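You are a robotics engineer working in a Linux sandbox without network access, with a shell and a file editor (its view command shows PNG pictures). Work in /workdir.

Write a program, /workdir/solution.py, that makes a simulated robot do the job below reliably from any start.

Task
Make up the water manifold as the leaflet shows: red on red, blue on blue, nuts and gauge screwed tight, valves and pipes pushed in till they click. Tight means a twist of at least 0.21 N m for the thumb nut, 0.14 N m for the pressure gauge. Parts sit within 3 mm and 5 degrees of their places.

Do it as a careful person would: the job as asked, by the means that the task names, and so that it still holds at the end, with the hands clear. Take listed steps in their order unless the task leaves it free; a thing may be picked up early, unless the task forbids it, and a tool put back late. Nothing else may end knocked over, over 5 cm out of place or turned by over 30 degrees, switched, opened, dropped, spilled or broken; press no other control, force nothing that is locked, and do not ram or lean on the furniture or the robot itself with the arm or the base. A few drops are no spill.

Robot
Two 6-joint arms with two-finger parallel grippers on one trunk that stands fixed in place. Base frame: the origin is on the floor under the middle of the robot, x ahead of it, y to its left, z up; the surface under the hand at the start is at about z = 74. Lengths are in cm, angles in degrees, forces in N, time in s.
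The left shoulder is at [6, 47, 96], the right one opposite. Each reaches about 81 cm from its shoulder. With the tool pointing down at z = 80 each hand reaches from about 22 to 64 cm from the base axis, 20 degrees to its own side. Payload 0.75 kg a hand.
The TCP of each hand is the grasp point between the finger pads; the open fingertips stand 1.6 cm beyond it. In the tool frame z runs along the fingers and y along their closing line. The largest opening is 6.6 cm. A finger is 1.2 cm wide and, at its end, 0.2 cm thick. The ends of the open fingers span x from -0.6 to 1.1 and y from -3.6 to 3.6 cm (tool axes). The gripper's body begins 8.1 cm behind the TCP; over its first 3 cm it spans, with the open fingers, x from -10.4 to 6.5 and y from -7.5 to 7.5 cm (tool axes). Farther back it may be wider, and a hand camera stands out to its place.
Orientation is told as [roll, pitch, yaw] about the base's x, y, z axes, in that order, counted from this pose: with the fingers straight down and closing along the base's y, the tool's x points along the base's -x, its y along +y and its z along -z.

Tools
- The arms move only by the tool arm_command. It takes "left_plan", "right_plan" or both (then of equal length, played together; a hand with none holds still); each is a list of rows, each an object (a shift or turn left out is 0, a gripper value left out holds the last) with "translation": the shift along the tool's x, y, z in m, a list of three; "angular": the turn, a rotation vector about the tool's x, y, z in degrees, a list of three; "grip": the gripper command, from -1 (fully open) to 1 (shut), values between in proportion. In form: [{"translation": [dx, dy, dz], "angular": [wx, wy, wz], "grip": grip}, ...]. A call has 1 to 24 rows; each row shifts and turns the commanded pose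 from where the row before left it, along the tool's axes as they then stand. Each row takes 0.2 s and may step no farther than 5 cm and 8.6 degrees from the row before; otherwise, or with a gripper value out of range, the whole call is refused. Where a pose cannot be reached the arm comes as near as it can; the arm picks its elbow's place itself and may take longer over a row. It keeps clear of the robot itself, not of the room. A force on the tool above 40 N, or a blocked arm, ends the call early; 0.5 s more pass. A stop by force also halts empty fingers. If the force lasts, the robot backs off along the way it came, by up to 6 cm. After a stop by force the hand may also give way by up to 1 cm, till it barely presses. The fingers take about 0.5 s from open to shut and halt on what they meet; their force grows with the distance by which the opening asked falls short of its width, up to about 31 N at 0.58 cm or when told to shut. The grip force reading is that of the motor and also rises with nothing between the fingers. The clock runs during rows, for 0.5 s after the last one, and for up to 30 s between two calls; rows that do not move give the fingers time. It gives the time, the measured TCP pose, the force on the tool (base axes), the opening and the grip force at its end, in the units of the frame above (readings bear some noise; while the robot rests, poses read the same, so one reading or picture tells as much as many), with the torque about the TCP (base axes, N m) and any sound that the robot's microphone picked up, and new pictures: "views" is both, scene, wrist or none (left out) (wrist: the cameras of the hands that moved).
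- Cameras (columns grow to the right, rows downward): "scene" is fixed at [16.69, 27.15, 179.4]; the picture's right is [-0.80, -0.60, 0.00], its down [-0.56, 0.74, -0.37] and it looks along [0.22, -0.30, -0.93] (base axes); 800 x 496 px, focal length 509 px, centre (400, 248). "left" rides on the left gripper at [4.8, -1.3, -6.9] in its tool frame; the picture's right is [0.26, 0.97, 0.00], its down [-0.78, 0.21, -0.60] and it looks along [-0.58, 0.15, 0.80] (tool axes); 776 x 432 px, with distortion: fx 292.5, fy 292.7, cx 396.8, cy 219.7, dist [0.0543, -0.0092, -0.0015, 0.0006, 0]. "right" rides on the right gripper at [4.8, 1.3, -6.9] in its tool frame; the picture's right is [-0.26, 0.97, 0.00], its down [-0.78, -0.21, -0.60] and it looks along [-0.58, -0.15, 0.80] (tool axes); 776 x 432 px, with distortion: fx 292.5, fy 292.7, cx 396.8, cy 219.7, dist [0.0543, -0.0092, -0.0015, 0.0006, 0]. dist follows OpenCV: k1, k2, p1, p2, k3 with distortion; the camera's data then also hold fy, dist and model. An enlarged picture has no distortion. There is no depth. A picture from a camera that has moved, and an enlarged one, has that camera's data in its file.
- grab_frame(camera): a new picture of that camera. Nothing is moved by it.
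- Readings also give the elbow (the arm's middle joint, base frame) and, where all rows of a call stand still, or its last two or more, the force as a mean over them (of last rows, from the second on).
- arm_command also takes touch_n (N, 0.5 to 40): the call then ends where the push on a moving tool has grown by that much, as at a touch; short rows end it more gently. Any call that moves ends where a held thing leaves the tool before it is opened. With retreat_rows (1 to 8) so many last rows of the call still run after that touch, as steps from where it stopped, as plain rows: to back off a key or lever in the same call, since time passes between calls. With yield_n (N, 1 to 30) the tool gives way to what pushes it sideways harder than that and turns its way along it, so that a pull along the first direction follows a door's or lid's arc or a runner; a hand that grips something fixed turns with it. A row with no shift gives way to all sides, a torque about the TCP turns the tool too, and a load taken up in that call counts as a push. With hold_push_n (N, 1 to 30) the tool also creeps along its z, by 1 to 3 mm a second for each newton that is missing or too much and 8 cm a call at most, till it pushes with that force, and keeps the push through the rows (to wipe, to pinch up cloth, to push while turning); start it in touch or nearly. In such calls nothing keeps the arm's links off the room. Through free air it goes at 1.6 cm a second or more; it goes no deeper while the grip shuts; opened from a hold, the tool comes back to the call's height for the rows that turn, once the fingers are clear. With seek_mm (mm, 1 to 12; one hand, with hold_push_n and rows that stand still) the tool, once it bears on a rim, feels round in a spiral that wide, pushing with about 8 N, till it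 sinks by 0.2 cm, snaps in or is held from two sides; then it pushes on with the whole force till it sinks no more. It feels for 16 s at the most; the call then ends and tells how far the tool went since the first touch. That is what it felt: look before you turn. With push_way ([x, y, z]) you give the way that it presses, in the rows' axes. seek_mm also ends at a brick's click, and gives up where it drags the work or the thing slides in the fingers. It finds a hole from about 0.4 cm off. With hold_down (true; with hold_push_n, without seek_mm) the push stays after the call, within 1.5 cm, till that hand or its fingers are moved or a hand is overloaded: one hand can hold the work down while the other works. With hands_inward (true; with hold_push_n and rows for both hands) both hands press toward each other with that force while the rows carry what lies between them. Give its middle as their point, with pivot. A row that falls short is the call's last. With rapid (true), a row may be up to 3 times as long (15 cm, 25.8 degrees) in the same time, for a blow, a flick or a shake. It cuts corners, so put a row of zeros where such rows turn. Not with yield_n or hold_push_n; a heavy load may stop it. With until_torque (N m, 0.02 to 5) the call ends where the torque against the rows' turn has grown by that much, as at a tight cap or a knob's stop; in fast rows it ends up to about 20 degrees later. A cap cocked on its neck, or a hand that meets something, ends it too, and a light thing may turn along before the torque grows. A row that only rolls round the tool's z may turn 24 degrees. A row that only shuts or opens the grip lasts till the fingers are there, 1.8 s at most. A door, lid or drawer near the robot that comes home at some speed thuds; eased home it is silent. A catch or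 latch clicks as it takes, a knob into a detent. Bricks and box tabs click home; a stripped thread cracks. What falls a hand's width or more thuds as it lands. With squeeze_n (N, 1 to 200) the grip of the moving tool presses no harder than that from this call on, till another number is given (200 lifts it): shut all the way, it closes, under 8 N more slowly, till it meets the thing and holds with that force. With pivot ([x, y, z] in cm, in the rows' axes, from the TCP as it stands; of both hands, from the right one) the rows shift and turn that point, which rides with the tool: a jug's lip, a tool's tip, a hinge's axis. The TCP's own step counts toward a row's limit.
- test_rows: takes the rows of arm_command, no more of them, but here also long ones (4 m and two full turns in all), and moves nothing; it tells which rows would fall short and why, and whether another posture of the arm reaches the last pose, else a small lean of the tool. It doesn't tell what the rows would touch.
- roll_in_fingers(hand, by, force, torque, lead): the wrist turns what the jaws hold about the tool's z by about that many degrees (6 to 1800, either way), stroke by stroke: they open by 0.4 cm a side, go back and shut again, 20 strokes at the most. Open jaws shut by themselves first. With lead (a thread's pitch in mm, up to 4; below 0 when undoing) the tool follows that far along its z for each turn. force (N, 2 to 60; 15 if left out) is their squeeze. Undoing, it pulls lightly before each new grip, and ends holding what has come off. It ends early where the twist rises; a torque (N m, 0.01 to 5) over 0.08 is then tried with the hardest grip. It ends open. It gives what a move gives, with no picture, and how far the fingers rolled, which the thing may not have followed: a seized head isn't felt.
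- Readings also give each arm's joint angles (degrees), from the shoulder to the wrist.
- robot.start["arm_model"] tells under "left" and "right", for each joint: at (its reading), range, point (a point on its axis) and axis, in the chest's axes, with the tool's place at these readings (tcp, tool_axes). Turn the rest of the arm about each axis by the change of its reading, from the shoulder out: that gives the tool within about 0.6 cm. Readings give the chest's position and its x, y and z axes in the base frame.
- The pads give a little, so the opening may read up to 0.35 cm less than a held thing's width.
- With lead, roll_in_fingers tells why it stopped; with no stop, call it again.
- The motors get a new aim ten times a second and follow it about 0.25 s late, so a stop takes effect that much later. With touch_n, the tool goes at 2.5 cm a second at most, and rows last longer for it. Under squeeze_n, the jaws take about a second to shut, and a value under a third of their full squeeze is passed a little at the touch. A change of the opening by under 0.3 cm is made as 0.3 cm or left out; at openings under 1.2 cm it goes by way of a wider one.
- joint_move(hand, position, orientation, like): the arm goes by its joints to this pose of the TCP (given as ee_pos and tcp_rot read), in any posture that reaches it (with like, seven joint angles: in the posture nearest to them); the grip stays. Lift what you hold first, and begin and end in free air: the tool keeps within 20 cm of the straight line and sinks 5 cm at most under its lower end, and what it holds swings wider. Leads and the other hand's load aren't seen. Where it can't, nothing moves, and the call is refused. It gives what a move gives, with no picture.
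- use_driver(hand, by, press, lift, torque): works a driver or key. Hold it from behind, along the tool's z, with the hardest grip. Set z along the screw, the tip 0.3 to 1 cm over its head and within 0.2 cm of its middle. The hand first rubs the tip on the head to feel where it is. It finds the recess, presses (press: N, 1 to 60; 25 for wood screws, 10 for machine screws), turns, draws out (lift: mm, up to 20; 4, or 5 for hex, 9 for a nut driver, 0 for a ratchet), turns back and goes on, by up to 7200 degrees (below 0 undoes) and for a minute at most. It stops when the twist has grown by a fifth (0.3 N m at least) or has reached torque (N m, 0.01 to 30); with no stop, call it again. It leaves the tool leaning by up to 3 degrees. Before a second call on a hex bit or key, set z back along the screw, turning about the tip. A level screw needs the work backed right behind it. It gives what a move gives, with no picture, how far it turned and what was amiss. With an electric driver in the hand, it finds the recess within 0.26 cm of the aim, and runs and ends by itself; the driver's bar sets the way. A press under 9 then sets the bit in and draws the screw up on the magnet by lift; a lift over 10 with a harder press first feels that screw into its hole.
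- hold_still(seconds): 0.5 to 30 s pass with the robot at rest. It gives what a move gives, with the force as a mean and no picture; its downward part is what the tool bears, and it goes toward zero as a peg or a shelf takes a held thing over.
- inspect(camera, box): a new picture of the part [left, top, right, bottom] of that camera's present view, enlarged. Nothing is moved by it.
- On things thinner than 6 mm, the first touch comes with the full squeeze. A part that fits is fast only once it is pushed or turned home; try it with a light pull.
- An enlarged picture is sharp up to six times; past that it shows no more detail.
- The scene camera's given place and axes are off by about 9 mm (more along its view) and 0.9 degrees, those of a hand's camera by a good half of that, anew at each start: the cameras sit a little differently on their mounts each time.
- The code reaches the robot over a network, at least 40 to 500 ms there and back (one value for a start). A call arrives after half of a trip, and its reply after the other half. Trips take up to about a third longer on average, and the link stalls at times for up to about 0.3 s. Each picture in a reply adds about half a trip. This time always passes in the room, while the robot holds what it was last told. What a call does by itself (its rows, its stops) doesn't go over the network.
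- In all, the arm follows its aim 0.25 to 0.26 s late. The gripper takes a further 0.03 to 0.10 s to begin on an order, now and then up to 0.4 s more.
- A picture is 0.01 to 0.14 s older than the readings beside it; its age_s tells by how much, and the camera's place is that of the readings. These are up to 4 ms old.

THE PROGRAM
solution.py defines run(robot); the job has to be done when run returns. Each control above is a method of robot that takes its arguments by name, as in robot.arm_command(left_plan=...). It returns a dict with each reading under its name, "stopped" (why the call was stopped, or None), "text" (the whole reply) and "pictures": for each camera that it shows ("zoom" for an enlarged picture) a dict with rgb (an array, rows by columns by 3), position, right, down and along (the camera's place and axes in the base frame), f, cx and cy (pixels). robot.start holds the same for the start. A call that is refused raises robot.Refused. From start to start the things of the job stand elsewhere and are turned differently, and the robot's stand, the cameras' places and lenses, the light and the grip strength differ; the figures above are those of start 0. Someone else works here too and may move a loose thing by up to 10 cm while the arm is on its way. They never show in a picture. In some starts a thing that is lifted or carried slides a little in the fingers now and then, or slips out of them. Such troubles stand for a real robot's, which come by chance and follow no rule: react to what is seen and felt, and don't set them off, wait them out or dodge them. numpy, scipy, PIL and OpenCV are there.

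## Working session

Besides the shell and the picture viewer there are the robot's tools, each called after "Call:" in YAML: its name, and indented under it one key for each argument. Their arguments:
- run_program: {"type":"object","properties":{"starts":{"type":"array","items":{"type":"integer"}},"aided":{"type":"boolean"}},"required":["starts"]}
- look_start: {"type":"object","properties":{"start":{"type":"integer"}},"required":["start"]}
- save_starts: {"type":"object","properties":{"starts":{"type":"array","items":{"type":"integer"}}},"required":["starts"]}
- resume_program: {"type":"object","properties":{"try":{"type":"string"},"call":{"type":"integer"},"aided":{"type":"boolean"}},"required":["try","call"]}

Start 0 reads:
time_s: 0.0
left_ee_pos: [34.65, 7.07, 99.54]
left_tcp_rot: [0.6, 0.5, 0.0]
left_force: [-0.1, 0.6, -0.4]
left_ft_torque: [-0.01, 0.04, 0.02]
left_gripper_width: 6.6
left_grasp_force: 0.1
left_joint angles: [54.3, 28.2, 0.0, 62.0, 0.1, 90.6, 54.3]
left_elbow: [17.28, 31.2, 119.6]
right_ee_pos: [41.97, -34.77, 99.39]
right_tcp_rot: [-0.3, 0.6, 0.1]
right_force: [0.1, -0.1, 0.6]
right_ft_torque: [-0.01, -0.04, 0.03]
right_gripper_width: 6.6
right_grasp_force: 0.1
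right_joint angles: [18.8, 5.5, 0.0, 95.9, -0.1, 79.3, 18.7]
right_elbow: [14.32, -44.2, 125.29]
chest position: [0.02, 0.0, 96.01]
chest axes: [[1.0, 0.0, 0.0], [0.0, 1.0, 0.0], [0.0, 0.0, 1.0]]
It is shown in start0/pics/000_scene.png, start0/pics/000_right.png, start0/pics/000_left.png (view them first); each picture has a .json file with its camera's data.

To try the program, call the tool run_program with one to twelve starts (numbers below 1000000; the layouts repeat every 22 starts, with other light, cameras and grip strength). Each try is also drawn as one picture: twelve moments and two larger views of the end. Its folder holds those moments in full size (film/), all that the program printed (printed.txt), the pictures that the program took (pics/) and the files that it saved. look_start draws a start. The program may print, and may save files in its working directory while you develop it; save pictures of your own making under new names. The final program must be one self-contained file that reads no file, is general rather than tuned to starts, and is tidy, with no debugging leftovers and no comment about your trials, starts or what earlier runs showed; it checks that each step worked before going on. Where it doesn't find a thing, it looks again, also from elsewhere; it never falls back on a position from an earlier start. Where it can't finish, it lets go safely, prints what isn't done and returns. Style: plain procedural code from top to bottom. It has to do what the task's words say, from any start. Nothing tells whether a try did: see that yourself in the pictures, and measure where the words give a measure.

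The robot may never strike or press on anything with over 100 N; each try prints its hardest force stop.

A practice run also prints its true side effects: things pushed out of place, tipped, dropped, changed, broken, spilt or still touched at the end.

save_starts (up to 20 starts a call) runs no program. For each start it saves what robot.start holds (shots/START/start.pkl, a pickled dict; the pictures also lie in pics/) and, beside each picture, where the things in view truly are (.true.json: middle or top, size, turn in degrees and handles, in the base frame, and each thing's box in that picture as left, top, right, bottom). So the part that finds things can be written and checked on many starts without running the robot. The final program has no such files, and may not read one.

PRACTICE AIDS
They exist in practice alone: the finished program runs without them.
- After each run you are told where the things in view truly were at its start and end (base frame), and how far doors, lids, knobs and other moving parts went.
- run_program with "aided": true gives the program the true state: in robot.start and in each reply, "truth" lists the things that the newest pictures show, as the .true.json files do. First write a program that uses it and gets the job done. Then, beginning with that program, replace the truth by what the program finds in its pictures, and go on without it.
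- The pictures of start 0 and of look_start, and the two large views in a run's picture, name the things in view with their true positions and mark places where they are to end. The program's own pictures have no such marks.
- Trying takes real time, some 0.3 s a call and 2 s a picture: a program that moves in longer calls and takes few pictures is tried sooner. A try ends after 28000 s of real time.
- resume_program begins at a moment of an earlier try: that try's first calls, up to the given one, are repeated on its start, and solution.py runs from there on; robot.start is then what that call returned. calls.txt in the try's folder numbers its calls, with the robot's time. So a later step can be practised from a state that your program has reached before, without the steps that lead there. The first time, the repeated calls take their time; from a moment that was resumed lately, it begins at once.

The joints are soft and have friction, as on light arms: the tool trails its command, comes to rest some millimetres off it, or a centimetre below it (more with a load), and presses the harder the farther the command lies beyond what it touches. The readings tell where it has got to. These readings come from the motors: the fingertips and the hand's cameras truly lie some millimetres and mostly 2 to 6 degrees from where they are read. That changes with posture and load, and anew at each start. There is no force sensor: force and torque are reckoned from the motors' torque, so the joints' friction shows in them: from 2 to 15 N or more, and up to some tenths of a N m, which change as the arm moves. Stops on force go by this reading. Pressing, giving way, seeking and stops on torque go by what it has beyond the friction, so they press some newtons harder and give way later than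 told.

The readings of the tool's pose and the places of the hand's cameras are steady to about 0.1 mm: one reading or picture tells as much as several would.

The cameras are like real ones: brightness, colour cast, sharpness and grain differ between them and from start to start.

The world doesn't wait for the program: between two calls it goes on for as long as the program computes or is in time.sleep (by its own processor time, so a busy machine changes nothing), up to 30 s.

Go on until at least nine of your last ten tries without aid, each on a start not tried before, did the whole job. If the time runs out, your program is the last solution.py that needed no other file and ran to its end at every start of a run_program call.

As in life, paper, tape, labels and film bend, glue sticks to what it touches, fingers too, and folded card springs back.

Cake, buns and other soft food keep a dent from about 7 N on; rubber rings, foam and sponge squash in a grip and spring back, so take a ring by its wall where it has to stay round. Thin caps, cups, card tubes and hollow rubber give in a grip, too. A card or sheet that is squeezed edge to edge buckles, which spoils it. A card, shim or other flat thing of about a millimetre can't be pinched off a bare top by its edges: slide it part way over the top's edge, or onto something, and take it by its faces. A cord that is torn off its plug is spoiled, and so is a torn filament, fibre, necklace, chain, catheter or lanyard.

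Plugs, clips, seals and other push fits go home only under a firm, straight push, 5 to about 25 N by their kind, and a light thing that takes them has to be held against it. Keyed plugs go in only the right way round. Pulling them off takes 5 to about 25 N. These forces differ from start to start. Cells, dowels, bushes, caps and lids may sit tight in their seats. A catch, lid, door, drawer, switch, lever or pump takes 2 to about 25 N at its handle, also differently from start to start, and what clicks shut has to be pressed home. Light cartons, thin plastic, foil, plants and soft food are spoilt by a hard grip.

```bash
cd /workdir; ls -laR . | head -50; for f in start0/pics/*.json; do echo $f; cat $f; echo; done; nproc; free -g; python3 -V; pip list 2>/dev/null
```

```text
.:
total 16
drwxr-xr-x  4 agent agent 4096 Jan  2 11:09 .
drwxr-xr-x 22 root  root  4096 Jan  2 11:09 ..
drwxr-xr-x  2 agent agent 4096 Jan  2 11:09 pics
drwxr-xr-x  3 agent agent 4096 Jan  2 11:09 start0

./pics:
total 8
drwxr-xr-x 2 agent agent 4096 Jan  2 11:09 .
drwxr-xr-x 4 agent agent 4096 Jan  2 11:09 ..

./start0:
total 12
drwxr-xr-x 3 agent agent 4096 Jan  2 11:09 .
drwxr-xr-x 4 agent agent 4096 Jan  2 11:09 ..
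drwxr-xr-x 2 agent agent 4096 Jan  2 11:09 pics

./start0/pics:
total 1648
drwxr-xr-x 2 agent agent   4096 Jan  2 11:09 .
drwxr-xr-x 3 agent agent   4096 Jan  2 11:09 ..
-rw-r--r-- 1 agent agent    273 Jan  1  1970 000_left.json
-rw-r--r-- 1 agent agent 504924 Jan  1  1970 000_left.png
-rw-r--r-- 1 agent agent    276 Jan  1  1970 000_right.json
-rw-r--r-- 1 agent agent 480060 Jan  1  1970 000_right.png
-rw-r--r-- 1 agent agent    196 Jan  1  1970 000_scene.json
-rw-r--r-- 1 agent agent 672126 Jan  1  1970 000_scene.png
start0/pics/000_left.json
{"position": [29.97, 5.61, 106.59], "right": [-0.2566, 0.9664, 0.0133], "down": [0.7798, 0.1989, 0.5935], "along": [0.5709, 0.1627, -0.8047], "f": 292.5, "cx": 396.8, "cy": 219.7, "fy": 292.7, "dist": [0.0543, -0.0092, -0.0015, 0.0006, 0], "model": "radial", "age_s": 0.03}
start0/pics/000_right.json
{"position": [37.27, -33.47, 106.4], "right": [0.2543, 0.9671, -0.0065], "down": [0.7812, -0.2015, 0.591], "along": [0.5702, -0.1553, -0.8066], "f": 292.5, "cx": 396.8, "cy": 219.7, "fy": 292.7, "dist": [0.0543, -0.0092, -0.0015, 0.0006, 0], "model": "radial", "age_s": 0.015}
start0/pics/000_scene.json
{"position": [16.69, 27.15, 179.4], "right": [-0.8001, -0.5999, 0.0], "down": [-0.5572, 0.7431, -0.3705], "along": [0.2223, -0.2964, -0.9288], "f": 508.7, "cx": 400.0, "cy": 248.0, "age_s": 0.093}
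2
               total        used        free      shared  buff/cache   available
Mem:               3           0           3           0           0           3
Swap:              0           0           0
Python 3.13.15
```

View /workdir/start0/pics/000_scene.png

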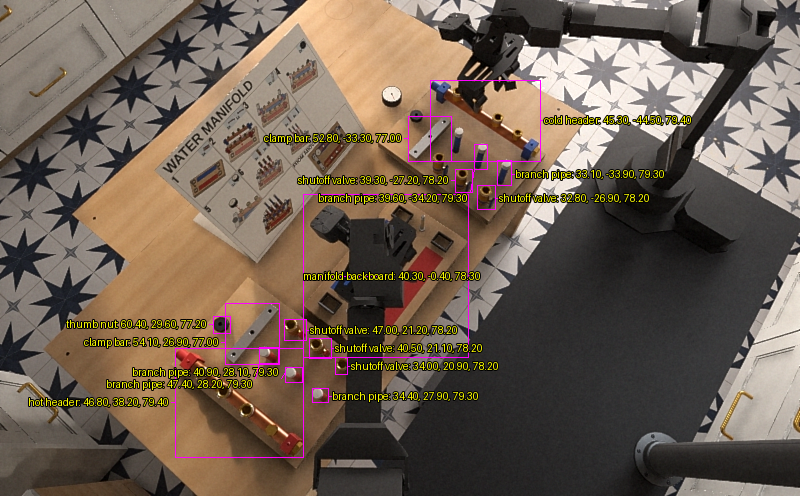

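View /workdir/start0/pics/000_right.png

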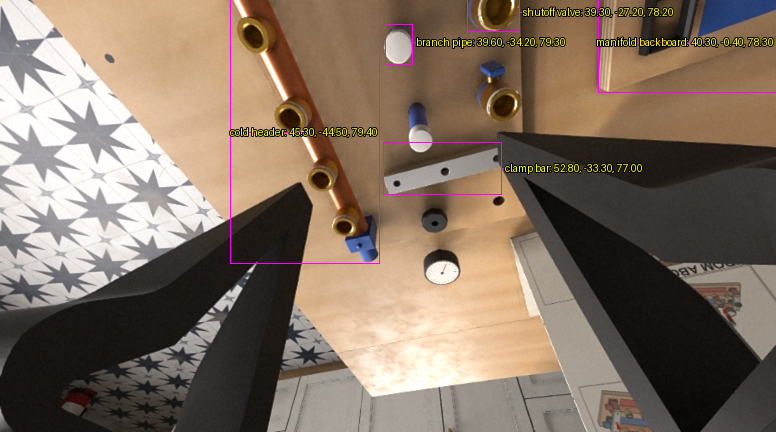

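View /workdir/start0/pics/000_left.png

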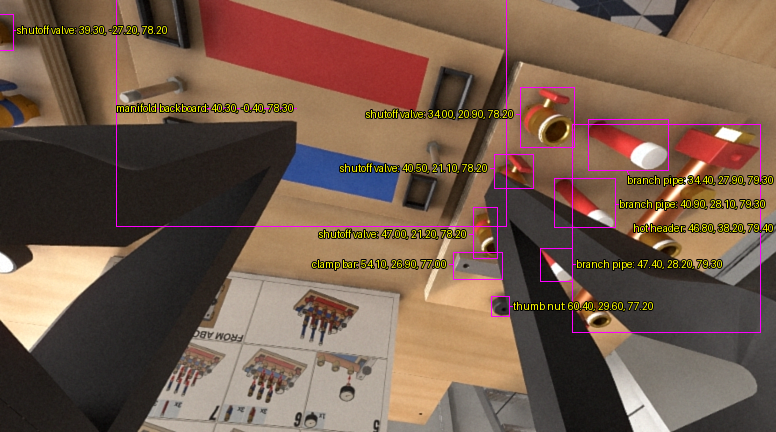

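Call:
save_starts:
  starts: [0,1,2,3,4,5,6,7,8,9,10,11,12,13,14,15,16,17,18,19]

```text
shots/0: start.pkl, pics/000_scene.true.json, pics/000_right.true.json, pics/000_left.true.json
shots/1: start.pkl, pics/000_scene.true.json, pics/000_right.true.json, pics/000_left.true.json
shots/2: start.pkl, pics/000_scene.true.json, pics/000_right.true.json, pics/000_left.true.json
shots/3: start.pkl, pics/000_scene.true.json, pics/000_right.true.json, pics/000_left.true.json
shots/4: start.pkl, pics/000_scene.true.json, pics/000_right.true.json, pics/000_left.true.json
shots/5: start.pkl, pics/000_scene.true.json, pics/000_right.true.json, pics/000_left.true.json
shots/6: start.pkl, pics/000_scene.true.json, pics/000_right.true.json, pics/000_left.true.json
shots/7: start.pkl, pics/000_scene.true.json, pics/000_right.true.json, pics/000_left.true.json
shots/8: start.pkl, pics/000_scene.true.json, pics/000_right.true.json, pics/000_left.true.json
shots/9: start.pkl, pics/000_scene.true.json, pics/000_right.true.json, pics/000_left.true.json
shots/10: start.pkl, pics/000_scene.true.json, pics/000_right.true.json, pics/000_left.true.json
shots/11: start.pkl, pics/000_scene.true.json, pics/000_right.true.json, pics/000_left.true.json
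shots/12: start.pkl, pics/000_scene.true.json, pics/000_right.true.json, pics/000_left.true.json
shots/13: start.pkl, pics/000_scene.true.json, pics/000_right.true.json, pics/000_left.true.json
shots/14: start.pkl, pics/000_scene.true.json, pics/000_right.true.json, pics/000_left.true.json
shots/15: start.pkl, pics/000_scene.true.json, pics/000_right.true.json, pics/000_left.true.json
shots/16: start.pkl, pics/000_scene.true.json, pics/000_right.true.json, pics/000_left.true.json
shots/17: start.pkl, pics/000_scene.true.json, pics/000_right.true.json, pics/000_left.true.json
shots/18: start.pkl, pics/000_scene.true.json, pics/000_right.true.json, pics/000_left.true.json
shots/19: start.pkl, pics/000_scene.true.json, pics/000_right.true.json, pics/000_left.true.json
```

```bash
cd /workdir; ls shots/0 shots/0/pics; cat shots/0/pics/000_scene.true.json; echo; python3 -c "
import pickle
s=pickle.load(open('shots/0/start.pkl','rb'))
for k,v in s.items():
    if k=='pictures':
        for c,p in v.items(): print(c,{a:(b if a!='rgb' else b.shape) for a,b in p.items()})
    else: print(k,repr(v))
"; python3 -c "import cv2, scipy, numpy, PIL; print(cv2.__version__, scipy.__version__, numpy.__version__, PIL.__version__)"; python3 -c "import torch" ; python3 -c "import sklearn"; python3 -c "import matplotlib"; python3 -c "import numba"; which gcc g++ cc
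```

```text
shots/0:
pics
start.pkl

shots/0/pics:
000_left.json
000_left.png
000_left.true.json
000_right.json
000_right.png
000_right.true.json
000_scene.json
000_scene.png
000_scene.true.json
{"time_s": 0.0, "things": [{"name": "manifold backboard", "centre": [40.3, -0.4, 78.3], "size": [33.0, 20.0, 8.7], "yaw": -89.0, "tilt": 0, "foot_top_z": [74.0, 82.7], "box": [303, 194, 468, 357]}, {"name": "hot header", "centre": [46.8, 38.2, 79.4], "size": [31.0, 3.2, 6.0], "yaw": 1.0, "tilt": 0, "foot_top_z": [76.4, 82.4], "box": [175, 348, 303, 457]}, {"name": "clamp bar", "centre": [54.1, 26.9, 77.0], "size": [2.4, 13.6, 1.2], "yaw": 1.0, "tilt": 0, "foot_top_z": [76.4, 77.6], "box": [225, 303, 279, 364]}, {"name": "cold header", "centre": [45.3, -44.5, 79.4], "size": [31.0, 3.2, 6.0], "yaw": -3.0, "tilt": 0, "foot_top_z": [76.4, 82.4], "box": [430, 80, 540, 161]}, {"name": "clamp bar", "centre": [52.8, -33.3, 77.0], "size": [2.4, 13.6, 1.2], "yaw": -3.0, "tilt": 0, "foot_top_z": [76.4, 77.6], "box": [408, 116, 451, 161]}, {"name": "shutoff valve", "centre": [34.0, 20.9, 78.2], "size": [2.6, 3.8, 7.6], "yaw": -89.0, "tilt": 0, "foot_top_z": [74.4, 82.0], "box": [335, 357, 347, 374]}, {"name": "branch pipe", "centre": [34.4, 27.9, 79.3], "size": [1.8, 1.8, 10.0], "yaw": -89.0, "tilt": 0, "foot_top_z": [74.3, 84.3], "box": [312, 388, 328, 402]}, {"name": "shutoff valve", "centre": [40.5, 21.1, 78.2], "size": [2.6, 3.8, 7.6], "yaw": -89.0, "tilt": 0, "foot_top_z": [74.4, 82.0], "box": [309, 338, 331, 358]}, {"name": "branch pipe", "centre": [40.9, 28.1, 79.3], "size": [1.8, 1.8, 10.0], "yaw": -89.0, "tilt": 0, "foot_top_z": [74.3, 84.3], "box": [285, 367, 302, 382]}, {"name": "shutoff valve", "centre": [47.0, 21.2, 78.2], "size": [2.6, 3.8, 7.6], "yaw": -89.0, "tilt": 0, "foot_top_z":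 [74.4, 82.0], "box": [284, 319, 306, 340]}, {"name": "branch pipe", "centre": [47.4, 28.2, 79.3], "size": [1.8, 1.8, 10.0], "yaw": -89.0, "tilt": 0, "foot_top_z": [74.3, 84.3], "box": [259, 347, 278, 363]}, {"name": "thumb nut", "centre": [60.4, 29.6, 77.2], "size": [3.2, 3.2, 1.7], "yaw": -89.0, "tilt": 0, "foot_top_z": [76.4, 78.1], "box": [213, 316, 230, 333]}, {"name": "shutoff valve", "centre": [32.8, -26.9, 78.2], "size": [2.6, 3.8, 7.6], "yaw": -93.0, "tilt": 0, "foot_top_z": [74.4, 82.0], "box": [477, 185, 495, 209]}, {"name": "branch pipe", "centre": [33.1, -33.9, 79.3], "size": [1.8, 1.8, 10.0], "yaw": -93.0, "tilt": 0, "foot_top_z": [74.3, 84.3], "box": [497, 160, 511, 185]}, {"name": "shutoff valve", "centre": [39.3, -27.2, 78.2], "size": [2.6, 3.8, 7.6], "yaw": -93.0, "tilt": 0, "foot_top_z": [74.4, 82.0], "box": [455, 169, 472, 192]}, {"name": "branch pipe", "centre": [39.6, -34.2, 79.3], "size": [1.8, 1.8, 10.0], "yaw": -93.0, "tilt": 0, "foot_top_z": [74.3, 84.3], "box": [474, 144, 487, 169]}]}
stopped None
text 'time_s: 0.0\nleft_ee_pos: [34.65, 7.07, 99.54]\nleft_tcp_rot: [0.6, 0.5, 0.0]\nleft_force: [-0.1, 0.6, -0.4]\nleft_ft_torque: [-0.01, 0.04, 0.02]\nleft_gripper_width: 6.6\nleft_grasp_force: 0.1\nleft_joint angles: [54.3, 28.2, 0.0, 62.0, 0.1, 90.6, 54.3]\nleft_elbow: [17.28, 31.2, 119.6]\nright_ee_pos: [41.97, -34.77, 99.39]\nright_tcp_rot: [-0.3, 0.6, 0.1]\nright_force: [0.1, -0.1, 0.6]\nright_ft_torque: [-0.01, -0.04, 0.03]\nright_gripper_width: 6.6\nright_grasp_force: 0.1\nright_joint angles: [18.8, 5.5, 0.0, 95.9, -0.1, 79.3, 18.7]\nright_elbow: [14.32, -44.2, 125.29]\nchest position: [0.02, 0.0, 96.01]\nchest axes: [[1.0, 0.0, 0.0], [0.0, 1.0, 0.0], [0.0, 0.0, 1.0]]'
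time_s 0.0
left_ee_pos [34.65, 7.07, 99.54]
left_tcp_rot [0.6, 0.5, 0.0]
left_force [-0.1, 0.6, -0.4]
left_ft_torque [-0.01, 0.04, 0.02]
left_gripper_width 6.6
left_grasp_force 0.1
left_joint angles [54.3, 28.2, 0.0, 62.0, 0.1, 90.6, 54.3]
left_elbow [17.28, 31.2, 119.6]
right_ee_pos [41.97, -34.77, 99.39]
right_tcp_rot [-0.3, 0.6, 0.1]
right_force [0.1, -0.1, 0.6]
right_ft_torque [-0.01, -0.04, 0.03]
right_gripper_width 6.6
right_grasp_force 0.1
right_joint angles [18.8, 5.5, 0.0, 95.9, -0.1, 79.3, 18.7]
right_elbow [14.32, -44.2, 125.29]
chest position [0.02, 0.0, 96.01]
chest axes [[1.0, 0.0, 0.0], [0.0, 1.0, 0.0], [0.0, 0.0, 1.0]]
scene {'position': array([ 16.69,  27.15, 179.4 ]), 'right': array([-0.8001, -0.5999,  0.    ]), 'down': array([-0.5572,  0.7431, -0.3705]), 'along': array([ 0.2223, -0.2964, -0.9288]), 'f': 508.7, 'cx': 400.0, 'cy': 248.0, 'age_s': 0.093, 'rgb': (496, 800, 3)}
right {'position': array([ 37.27, -33.47, 106.4 ]), 'right': array([ 0.2543,  0.9671, -0.0065]), 'down': array([ 0.7812, -0.2015,  0.591 ]), 'along': array([ 0.5702, -0.1553, -0.8066]), 'f': 292.5, 'cx': 396.8, 'cy': 219.7, 'fy': 292.7, 'dist': array([ 0.0543, -0.0092, -0.0015,  0.0006,  0.    ]), 'model': 'radial', 'age_s': 0.015, 'rgb': (432, 776, 3)}
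left {'position': array([ 29.97,   5.61, 106.59]), 'right': array([-0.2566,  0.9664,  0.0133]), 'down': array([0.7798, 0.1989, 0.5935]), 'along': array([ 0.5709,  0.1627, -0.8047]), 'f': 292.5, 'cx': 396.8, 'cy': 219.7, 'fy': 292.7, 'dist': array([ 0.0543, -0.0092, -0.0015,  0.0006,  0.    ]), 'model': 'radial', 'age_s': 0.03, 'rgb': (432, 776, 3)}
arm_model {'left': {'at': [54.31, 28.22, 0.0, 61.99, 0.05, 90.62, 54.29], 'range': [[-175.0, 175.0], [-104.0, 70.0], [0.0, 0.0], [2.0, 178.0], [-175.0, 175.0], [-105.0, 126.0], [-175.0, 175.0]], 'point': [[6.0, 47.0, -4.81], [6.0, 47.0, 0.0], [6.0, 47.0, 0.0], [17.34, 31.22, 23.62], [29.01, 14.97, 23.54], [34.84, 6.85, 23.51], [34.74, 6.97, 13.04]], 'axis': [[0.0, 0.0, -1.0], [0.8122, 0.5834, 0.0], [0.0, 0.0, 0.0], [0.8122, 0.5834, 0.0], [-0.5834, 0.8122, 0.0036], [0.8122, 0.5834, -0.001], [0.0092, -0.0112, 0.9999]], 'slides': [False, False, False, False, False, False, False], 'tcp': [34.66, 7.07, 3.54], 'tool_axes': [[-1.0, -0.0004, 0.0084], [-0.0004, 0.9999, 0.0112], [-0.0084, 0.0112, -0.9999]]}, 'right': {'at': [18.83, 5.51, 0.0, 95.87, -0.07, 79.31, 18.72], 'range': [[-175.0, 175.0], [-104.0, 70.0], [0.0, 0.0], [2.0, 178.0], [-175.0, 175.0], [-105.0, 126.0], [-175.0, 175.0]], 'point': [[6.0, -47.0, -4.8], [6.0, -47.0, 0.0], [6.0, -47.0, 0.0], [14.34, -44.16, 29.29], [32.89, -37.83, 25.34], [42.17, -34.66, 23.37], [42.06, -34.72, 12.9]], 'axis': [[0.0, 0.0, 1.0], [-0.3228, 0.9465, 0.0], [0.0, 0.0, 0.0], [-0.3228, 0.9465, 0.0], [0.9279, 0.3165, -0.1973], [-0.323, 0.9464, -0.0012], [-0.011, -0.005, -0.9999]], 'slides': [False, False, False, False, False, False, False], 'tcp': [41.96, -34.76, 3.4], 'tool_axes': [[-0.9999, -0.0014, 0.0102], [-0.0014, 1.0, -0.005], [-0.0102, -0.005, -0.9999]]}}
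4.12.0 1.16.1 2.3.5 12.3.0Traceback (most recent call last):
  File "<string>", line 1, in <module>
    import torch
ModuleNotFoundError: No module named 'torch'
Traceback (most recent call last):
  File "<string>", line 1, in <module>
    import sklearn
ModuleNotFoundError: No module named 'sklearn'
Traceback (most recent call last):
  File "<string>", line 1, in <module>
    import matplotlib
ModuleNotFoundError: No module named 'matplotlib'
Traceback (most recent call last):
  File "<string>", line 1, in <module>
    import numba
ModuleNotFoundError: No module named 'numba'
which: no gcc in (/usr/local/sbin:/usr/local/bin:/usr/sbin:/usr/bin:/sbin:/bin)
which: no g++ in (/usr/local/sbin:/usr/local/bin:/usr/sbin:/usr/bin:/sbin:/bin)
which: no cc in (/usr/local/sbin:/usr/local/bin:/usr/sbin:/usr/bin:/sbin:/bin)
```

```bash
cd /workdir; cat > solution.py <<'EOF'
import numpy as np
from PIL import Image
def run(robot):
    def z(name, box, cam='scene'):
        r = robot.inspect(camera=cam, box=box)
        p = r['pictures']['zoom']
        print(name, p['rgb'].shape, {k: v for k, v in p.items() if k != 'rgb'})
        print(r['text'])
        Image.fromarray(p['rgb']).save(name + '.png')
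    z('leaf', [150, 20, 390, 270])
    z('leaf1', [170, 110, 290, 230])
    z('leaf2', [230, 30, 350, 150])
    z('leaf3', [210, 150, 330, 270])
    z('leaf4', [270, 90, 390, 210])
    z('trayR', [370, 60, 570, 240])
    z('trayL', [160, 270, 380, 470])
    print(robot.start.get('truth'))
EOF
mkdir -p view; python3 -c "
from PIL import Image
for k in range(5):
    im=Image.new('RGB',(1600,992))
    for i in range(4):
        im.paste(Image.open(f'shots/{k*4+i}/pics/000_scene.png'),((i%2)*800,(i//2)*496))
    im.save(f'view/scenes{k}.png')
"
```

```text
(no output)
```

Call:
run_program:
  starts: [0]
  aided: true

```text
start 0: the program ran to its end; ended at 4 s after 7 calls; force stops 0; side effects: none; picture: runs/002_start0/film.png
truly, at the start (base frame, cm): manifold backboard middle [40.3, -0.4, 78.3], turned -89.0 degrees; hot header middle [46.8, 38.2, 79.4], turned 1.0 degrees; clamp bar middle [54.1, 26.9, 77.0], turned 1.0 degrees; cold header middle [45.3, -44.5, 79.4], turned -3.0 degrees; clamp bar middle [52.8, -33.3, 77.0], turned -3.0 degrees; shutoff valve middle [34.0, 20.9, 78.2], turned -89.0 degrees; branch pipe middle [34.4, 27.9, 79.3], turned -89.0 degrees; shutoff valve middle [40.5, 21.1, 78.2], turned -89.0 degrees; branch pipe middle [40.9, 28.1, 79.3], turned -89.0 degrees; shutoff valve middle [47.0, 21.2, 78.2], turned -89.0 degrees; branch pipe middle [47.4, 28.2, 79.3], turned -89.0 degrees; thumb nut middle [60.4, 29.6, 77.2], turned -89.0 degrees; shutoff valve middle [32.8, -26.9, 78.2], turned -93.0 degrees; branch pipe middle [33.1, -33.9, 79.3], turned -93.0 degrees; shutoff valve middle [39.3, -27.2, 78.2], turned -93.0 degrees; branch pipe middle [39.6, -34.2, 79.3], turned -93.0 degrees
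truly, at the end (base frame, cm): manifold backboard middle [40.3, -0.4, 78.3], turned -89.0 degrees; hot header middle [46.8, 38.2, 79.4], turned 1.0 degrees; clamp bar middle [54.1, 26.9, 77.0], turned 1.0 degrees; cold header middle [45.3, -44.5, 79.4], turned -3.0 degrees; clamp bar middle [52.8, -33.3, 77.0], turned -3.0 degrees; shutoff valve middle [34.0, 20.9, 78.2], turned -89.0 degrees; branch pipe middle [34.4, 27.9, 79.3], turned -89.0 degrees; shutoff valve middle [40.5, 21.1, 78.2], turned -89.0 degrees; branch pipe middle [40.9, 28.1, 79.3], turned -89.0 degrees; shutoff valve middle [47.0, 21.2, 78.2], turned -89.0 degrees; branch pipe middle [47.4, 28.2, 79.3], turned -89.0 degrees; thumb nut middle [60.4, 29.6, 77.2], turned -89.0 degrees; shutoff valve middle [32.8, -26.9, 78.2], turned -93.0 degrees; branch pipe middle [33.1, -33.9, 79.3], turned -93.0 degrees; shutoff valve middle [39.3, -27.2, 78.2], turned -93.0 degrees; branch pipe middle [39.6, -34.2, 79.3], turned -93.0 degrees
8}
2.76 times; it has an f, cx and cy of its own
trayL (496, 800, 3) {'position': array([ 16.69,  27.15, 179.4 ]), 'right': array([-0.8001, -0.5999,  0.    ]), 'down': array([-0.5572,  0.7431, -0.3705]), 'along': array([ 0.2223, -0.2964, -0.9288]), 'f': 1261.7, 'cx': 722.4, 'cy': -54.6, 'age_s': 0.074}
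2.48 times; it has an f, cx and cy of its own
[{'name': 'manifold backboard', 'centre': [40.3, -0.4, 78.3], 'size': [33.0, 20.0, 8.7], 'yaw': -89.0, 'tilt': 0, 'foot_top_z': [74.0, 82.7]}, {'name': 'hot header', 'centre': [46.8, 38.2, 79.4], 'size': [31.0, 3.2, 6.0], 'yaw': 1.0, 'tilt': 0, 'foot_top_z': [76.4, 82.4]}, {'name': 'clamp bar', 'centre': [54.1, 26.9, 77.0], 'size': [2.4, 13.6, 1.2], 'yaw': 1.0, 'tilt': 0, 'foot_top_z': [76.4, 77.6]}, {'name': 'cold header', 'centre': [45.3, -44.5, 79.4], 'size': [31.0, 3.2, 6.0], 'yaw': -3.0, 'tilt': 0, 'foot_top_z': [76.4, 82.4]}, {'name': 'clamp bar', 'centre': [52.8, -33.3, 77.0], 'size': [2.4, 13.6, 1.2], 'yaw': -3.0, 'tilt': 0, 'foot_top_z': [76.4, 77.6]}, {'name': 'shutoff valve', 'centre': [34.0, 20.9, 78.2], 'size': [2.6, 3.8, 7.6], 'yaw': -89.0, 'tilt': 0, 'foot_top_z': [74.4, 82.0]}, {'name': 'branch pipe', 'centre': [34.4, 27.9, 79.3], 'size': [1.8, 1.8, 10.0], 'yaw': -89.0, 'tilt': 0, 'foot_top_z': [74.3, 84.3]}, {'name': 'shutoff valve', 'centre': [40.5, 21.1, 78.2], 'size': [2.6, 3.8, 7.6], 'yaw': -89.0, 'tilt': 0, 'foot_top_z': [74.4, 82.0]}, {'name': 'branch pipe', 'centre': [40.9, 28.1, 79.3], 'size': [1.8, 1.8, 10.0], 'yaw': -89.0, 'tilt': 0, 'foot_top_z': [74.3, 84.3]}, {'name': 'shutoff valve', 'centre': [47.0, 21.2, 78.2], 'size': [2.6, 3.8, 7.6], 'yaw': -89.0, 'tilt': 0, 'foot_top_z': [74.4, 82.0]}, {'name': 'branch pipe', 'centre': [47.4, 28.2, 79.3], 'size': [1.8, 1.8, 10.0], 'yaw': -89.0, 'tilt': 0, 'foot_top_z': [74.3, 84.3]}, {'name': 'thumb nut', 'centre': [60.4, 29.6, 77.2], 'size': [3.2, 3.2, 1.7], 'yaw': -89.0, 'tilt': 0, 'foot_top_z': [76.4, 78.1]}, {'name': 'shutoff valve', 'centre': [32.8, -26.9, 78.2], 'size': [2.6, 3.8, 7.6], 'yaw': -93.0, 'tilt': 0, 'foot_top_z': [74.4, 82.0]}, {'name': 'branch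 pipe', 'centre': [33.1, -33.9, 79.3], 'size': [1.8, 1.8, 10.0], 'yaw': -93.0, 'tilt': 0, 'foot_top_z': [74.3, 84.3]}, {'name': 'shutoff valve', 'centre': [39.3, -27.2, 78.2], 'size': [2.6, 3.8, 7.6], 'yaw': -93.0, 'tilt': 0, 'foot_top_z': [74.4, 82.0]}, {'name': 'branch pipe', 'centre': [39.6, -34.2, 79.3], 'size': [1.8, 1.8, 10.0], 'yaw': -93.0, 'tilt': 0, 'foot_top_z': [74.3, 84.3]}]
```

```bash
cd /workdir; ls -R runs/002_start0 | head -60; cat runs/002_start0/calls.txt
```

```text
runs/002_start0:
calls.txt
film
film.png
leaf.png
leaf1.png
leaf2.png
leaf3.png
leaf4.png
pics
printed.txt
solution.py
trayL.png
trayR.png

runs/002_start0/film:
00_0s.png
01_0s.png
02_0s.png
03_0s.png
04_0s.png
05_0s.png
06_4s.png
07_4s.png
08_4s.png
09_4s.png
10_4s.png
11_4s.png

runs/002_start0/pics:
000_left.json
000_left.png
000_right.json
000_right.png
000_scene.json
000_scene.png
001_zoom.json
001_zoom.png
002_zoom.json
002_zoom.png
003_zoom.json
003_zoom.png
004_zoom.json
004_zoom.png
005_zoom.json
005_zoom.png
006_zoom.json
006_zoom.png
007_zoom.json
007_zoom.png
1 0.1 s inspect
2 0.7 s inspect
3 1.2 s inspect
4 1.8 s inspect
5 2.3 s inspect
6 2.8 s inspect
7 3.3 s inspect
```

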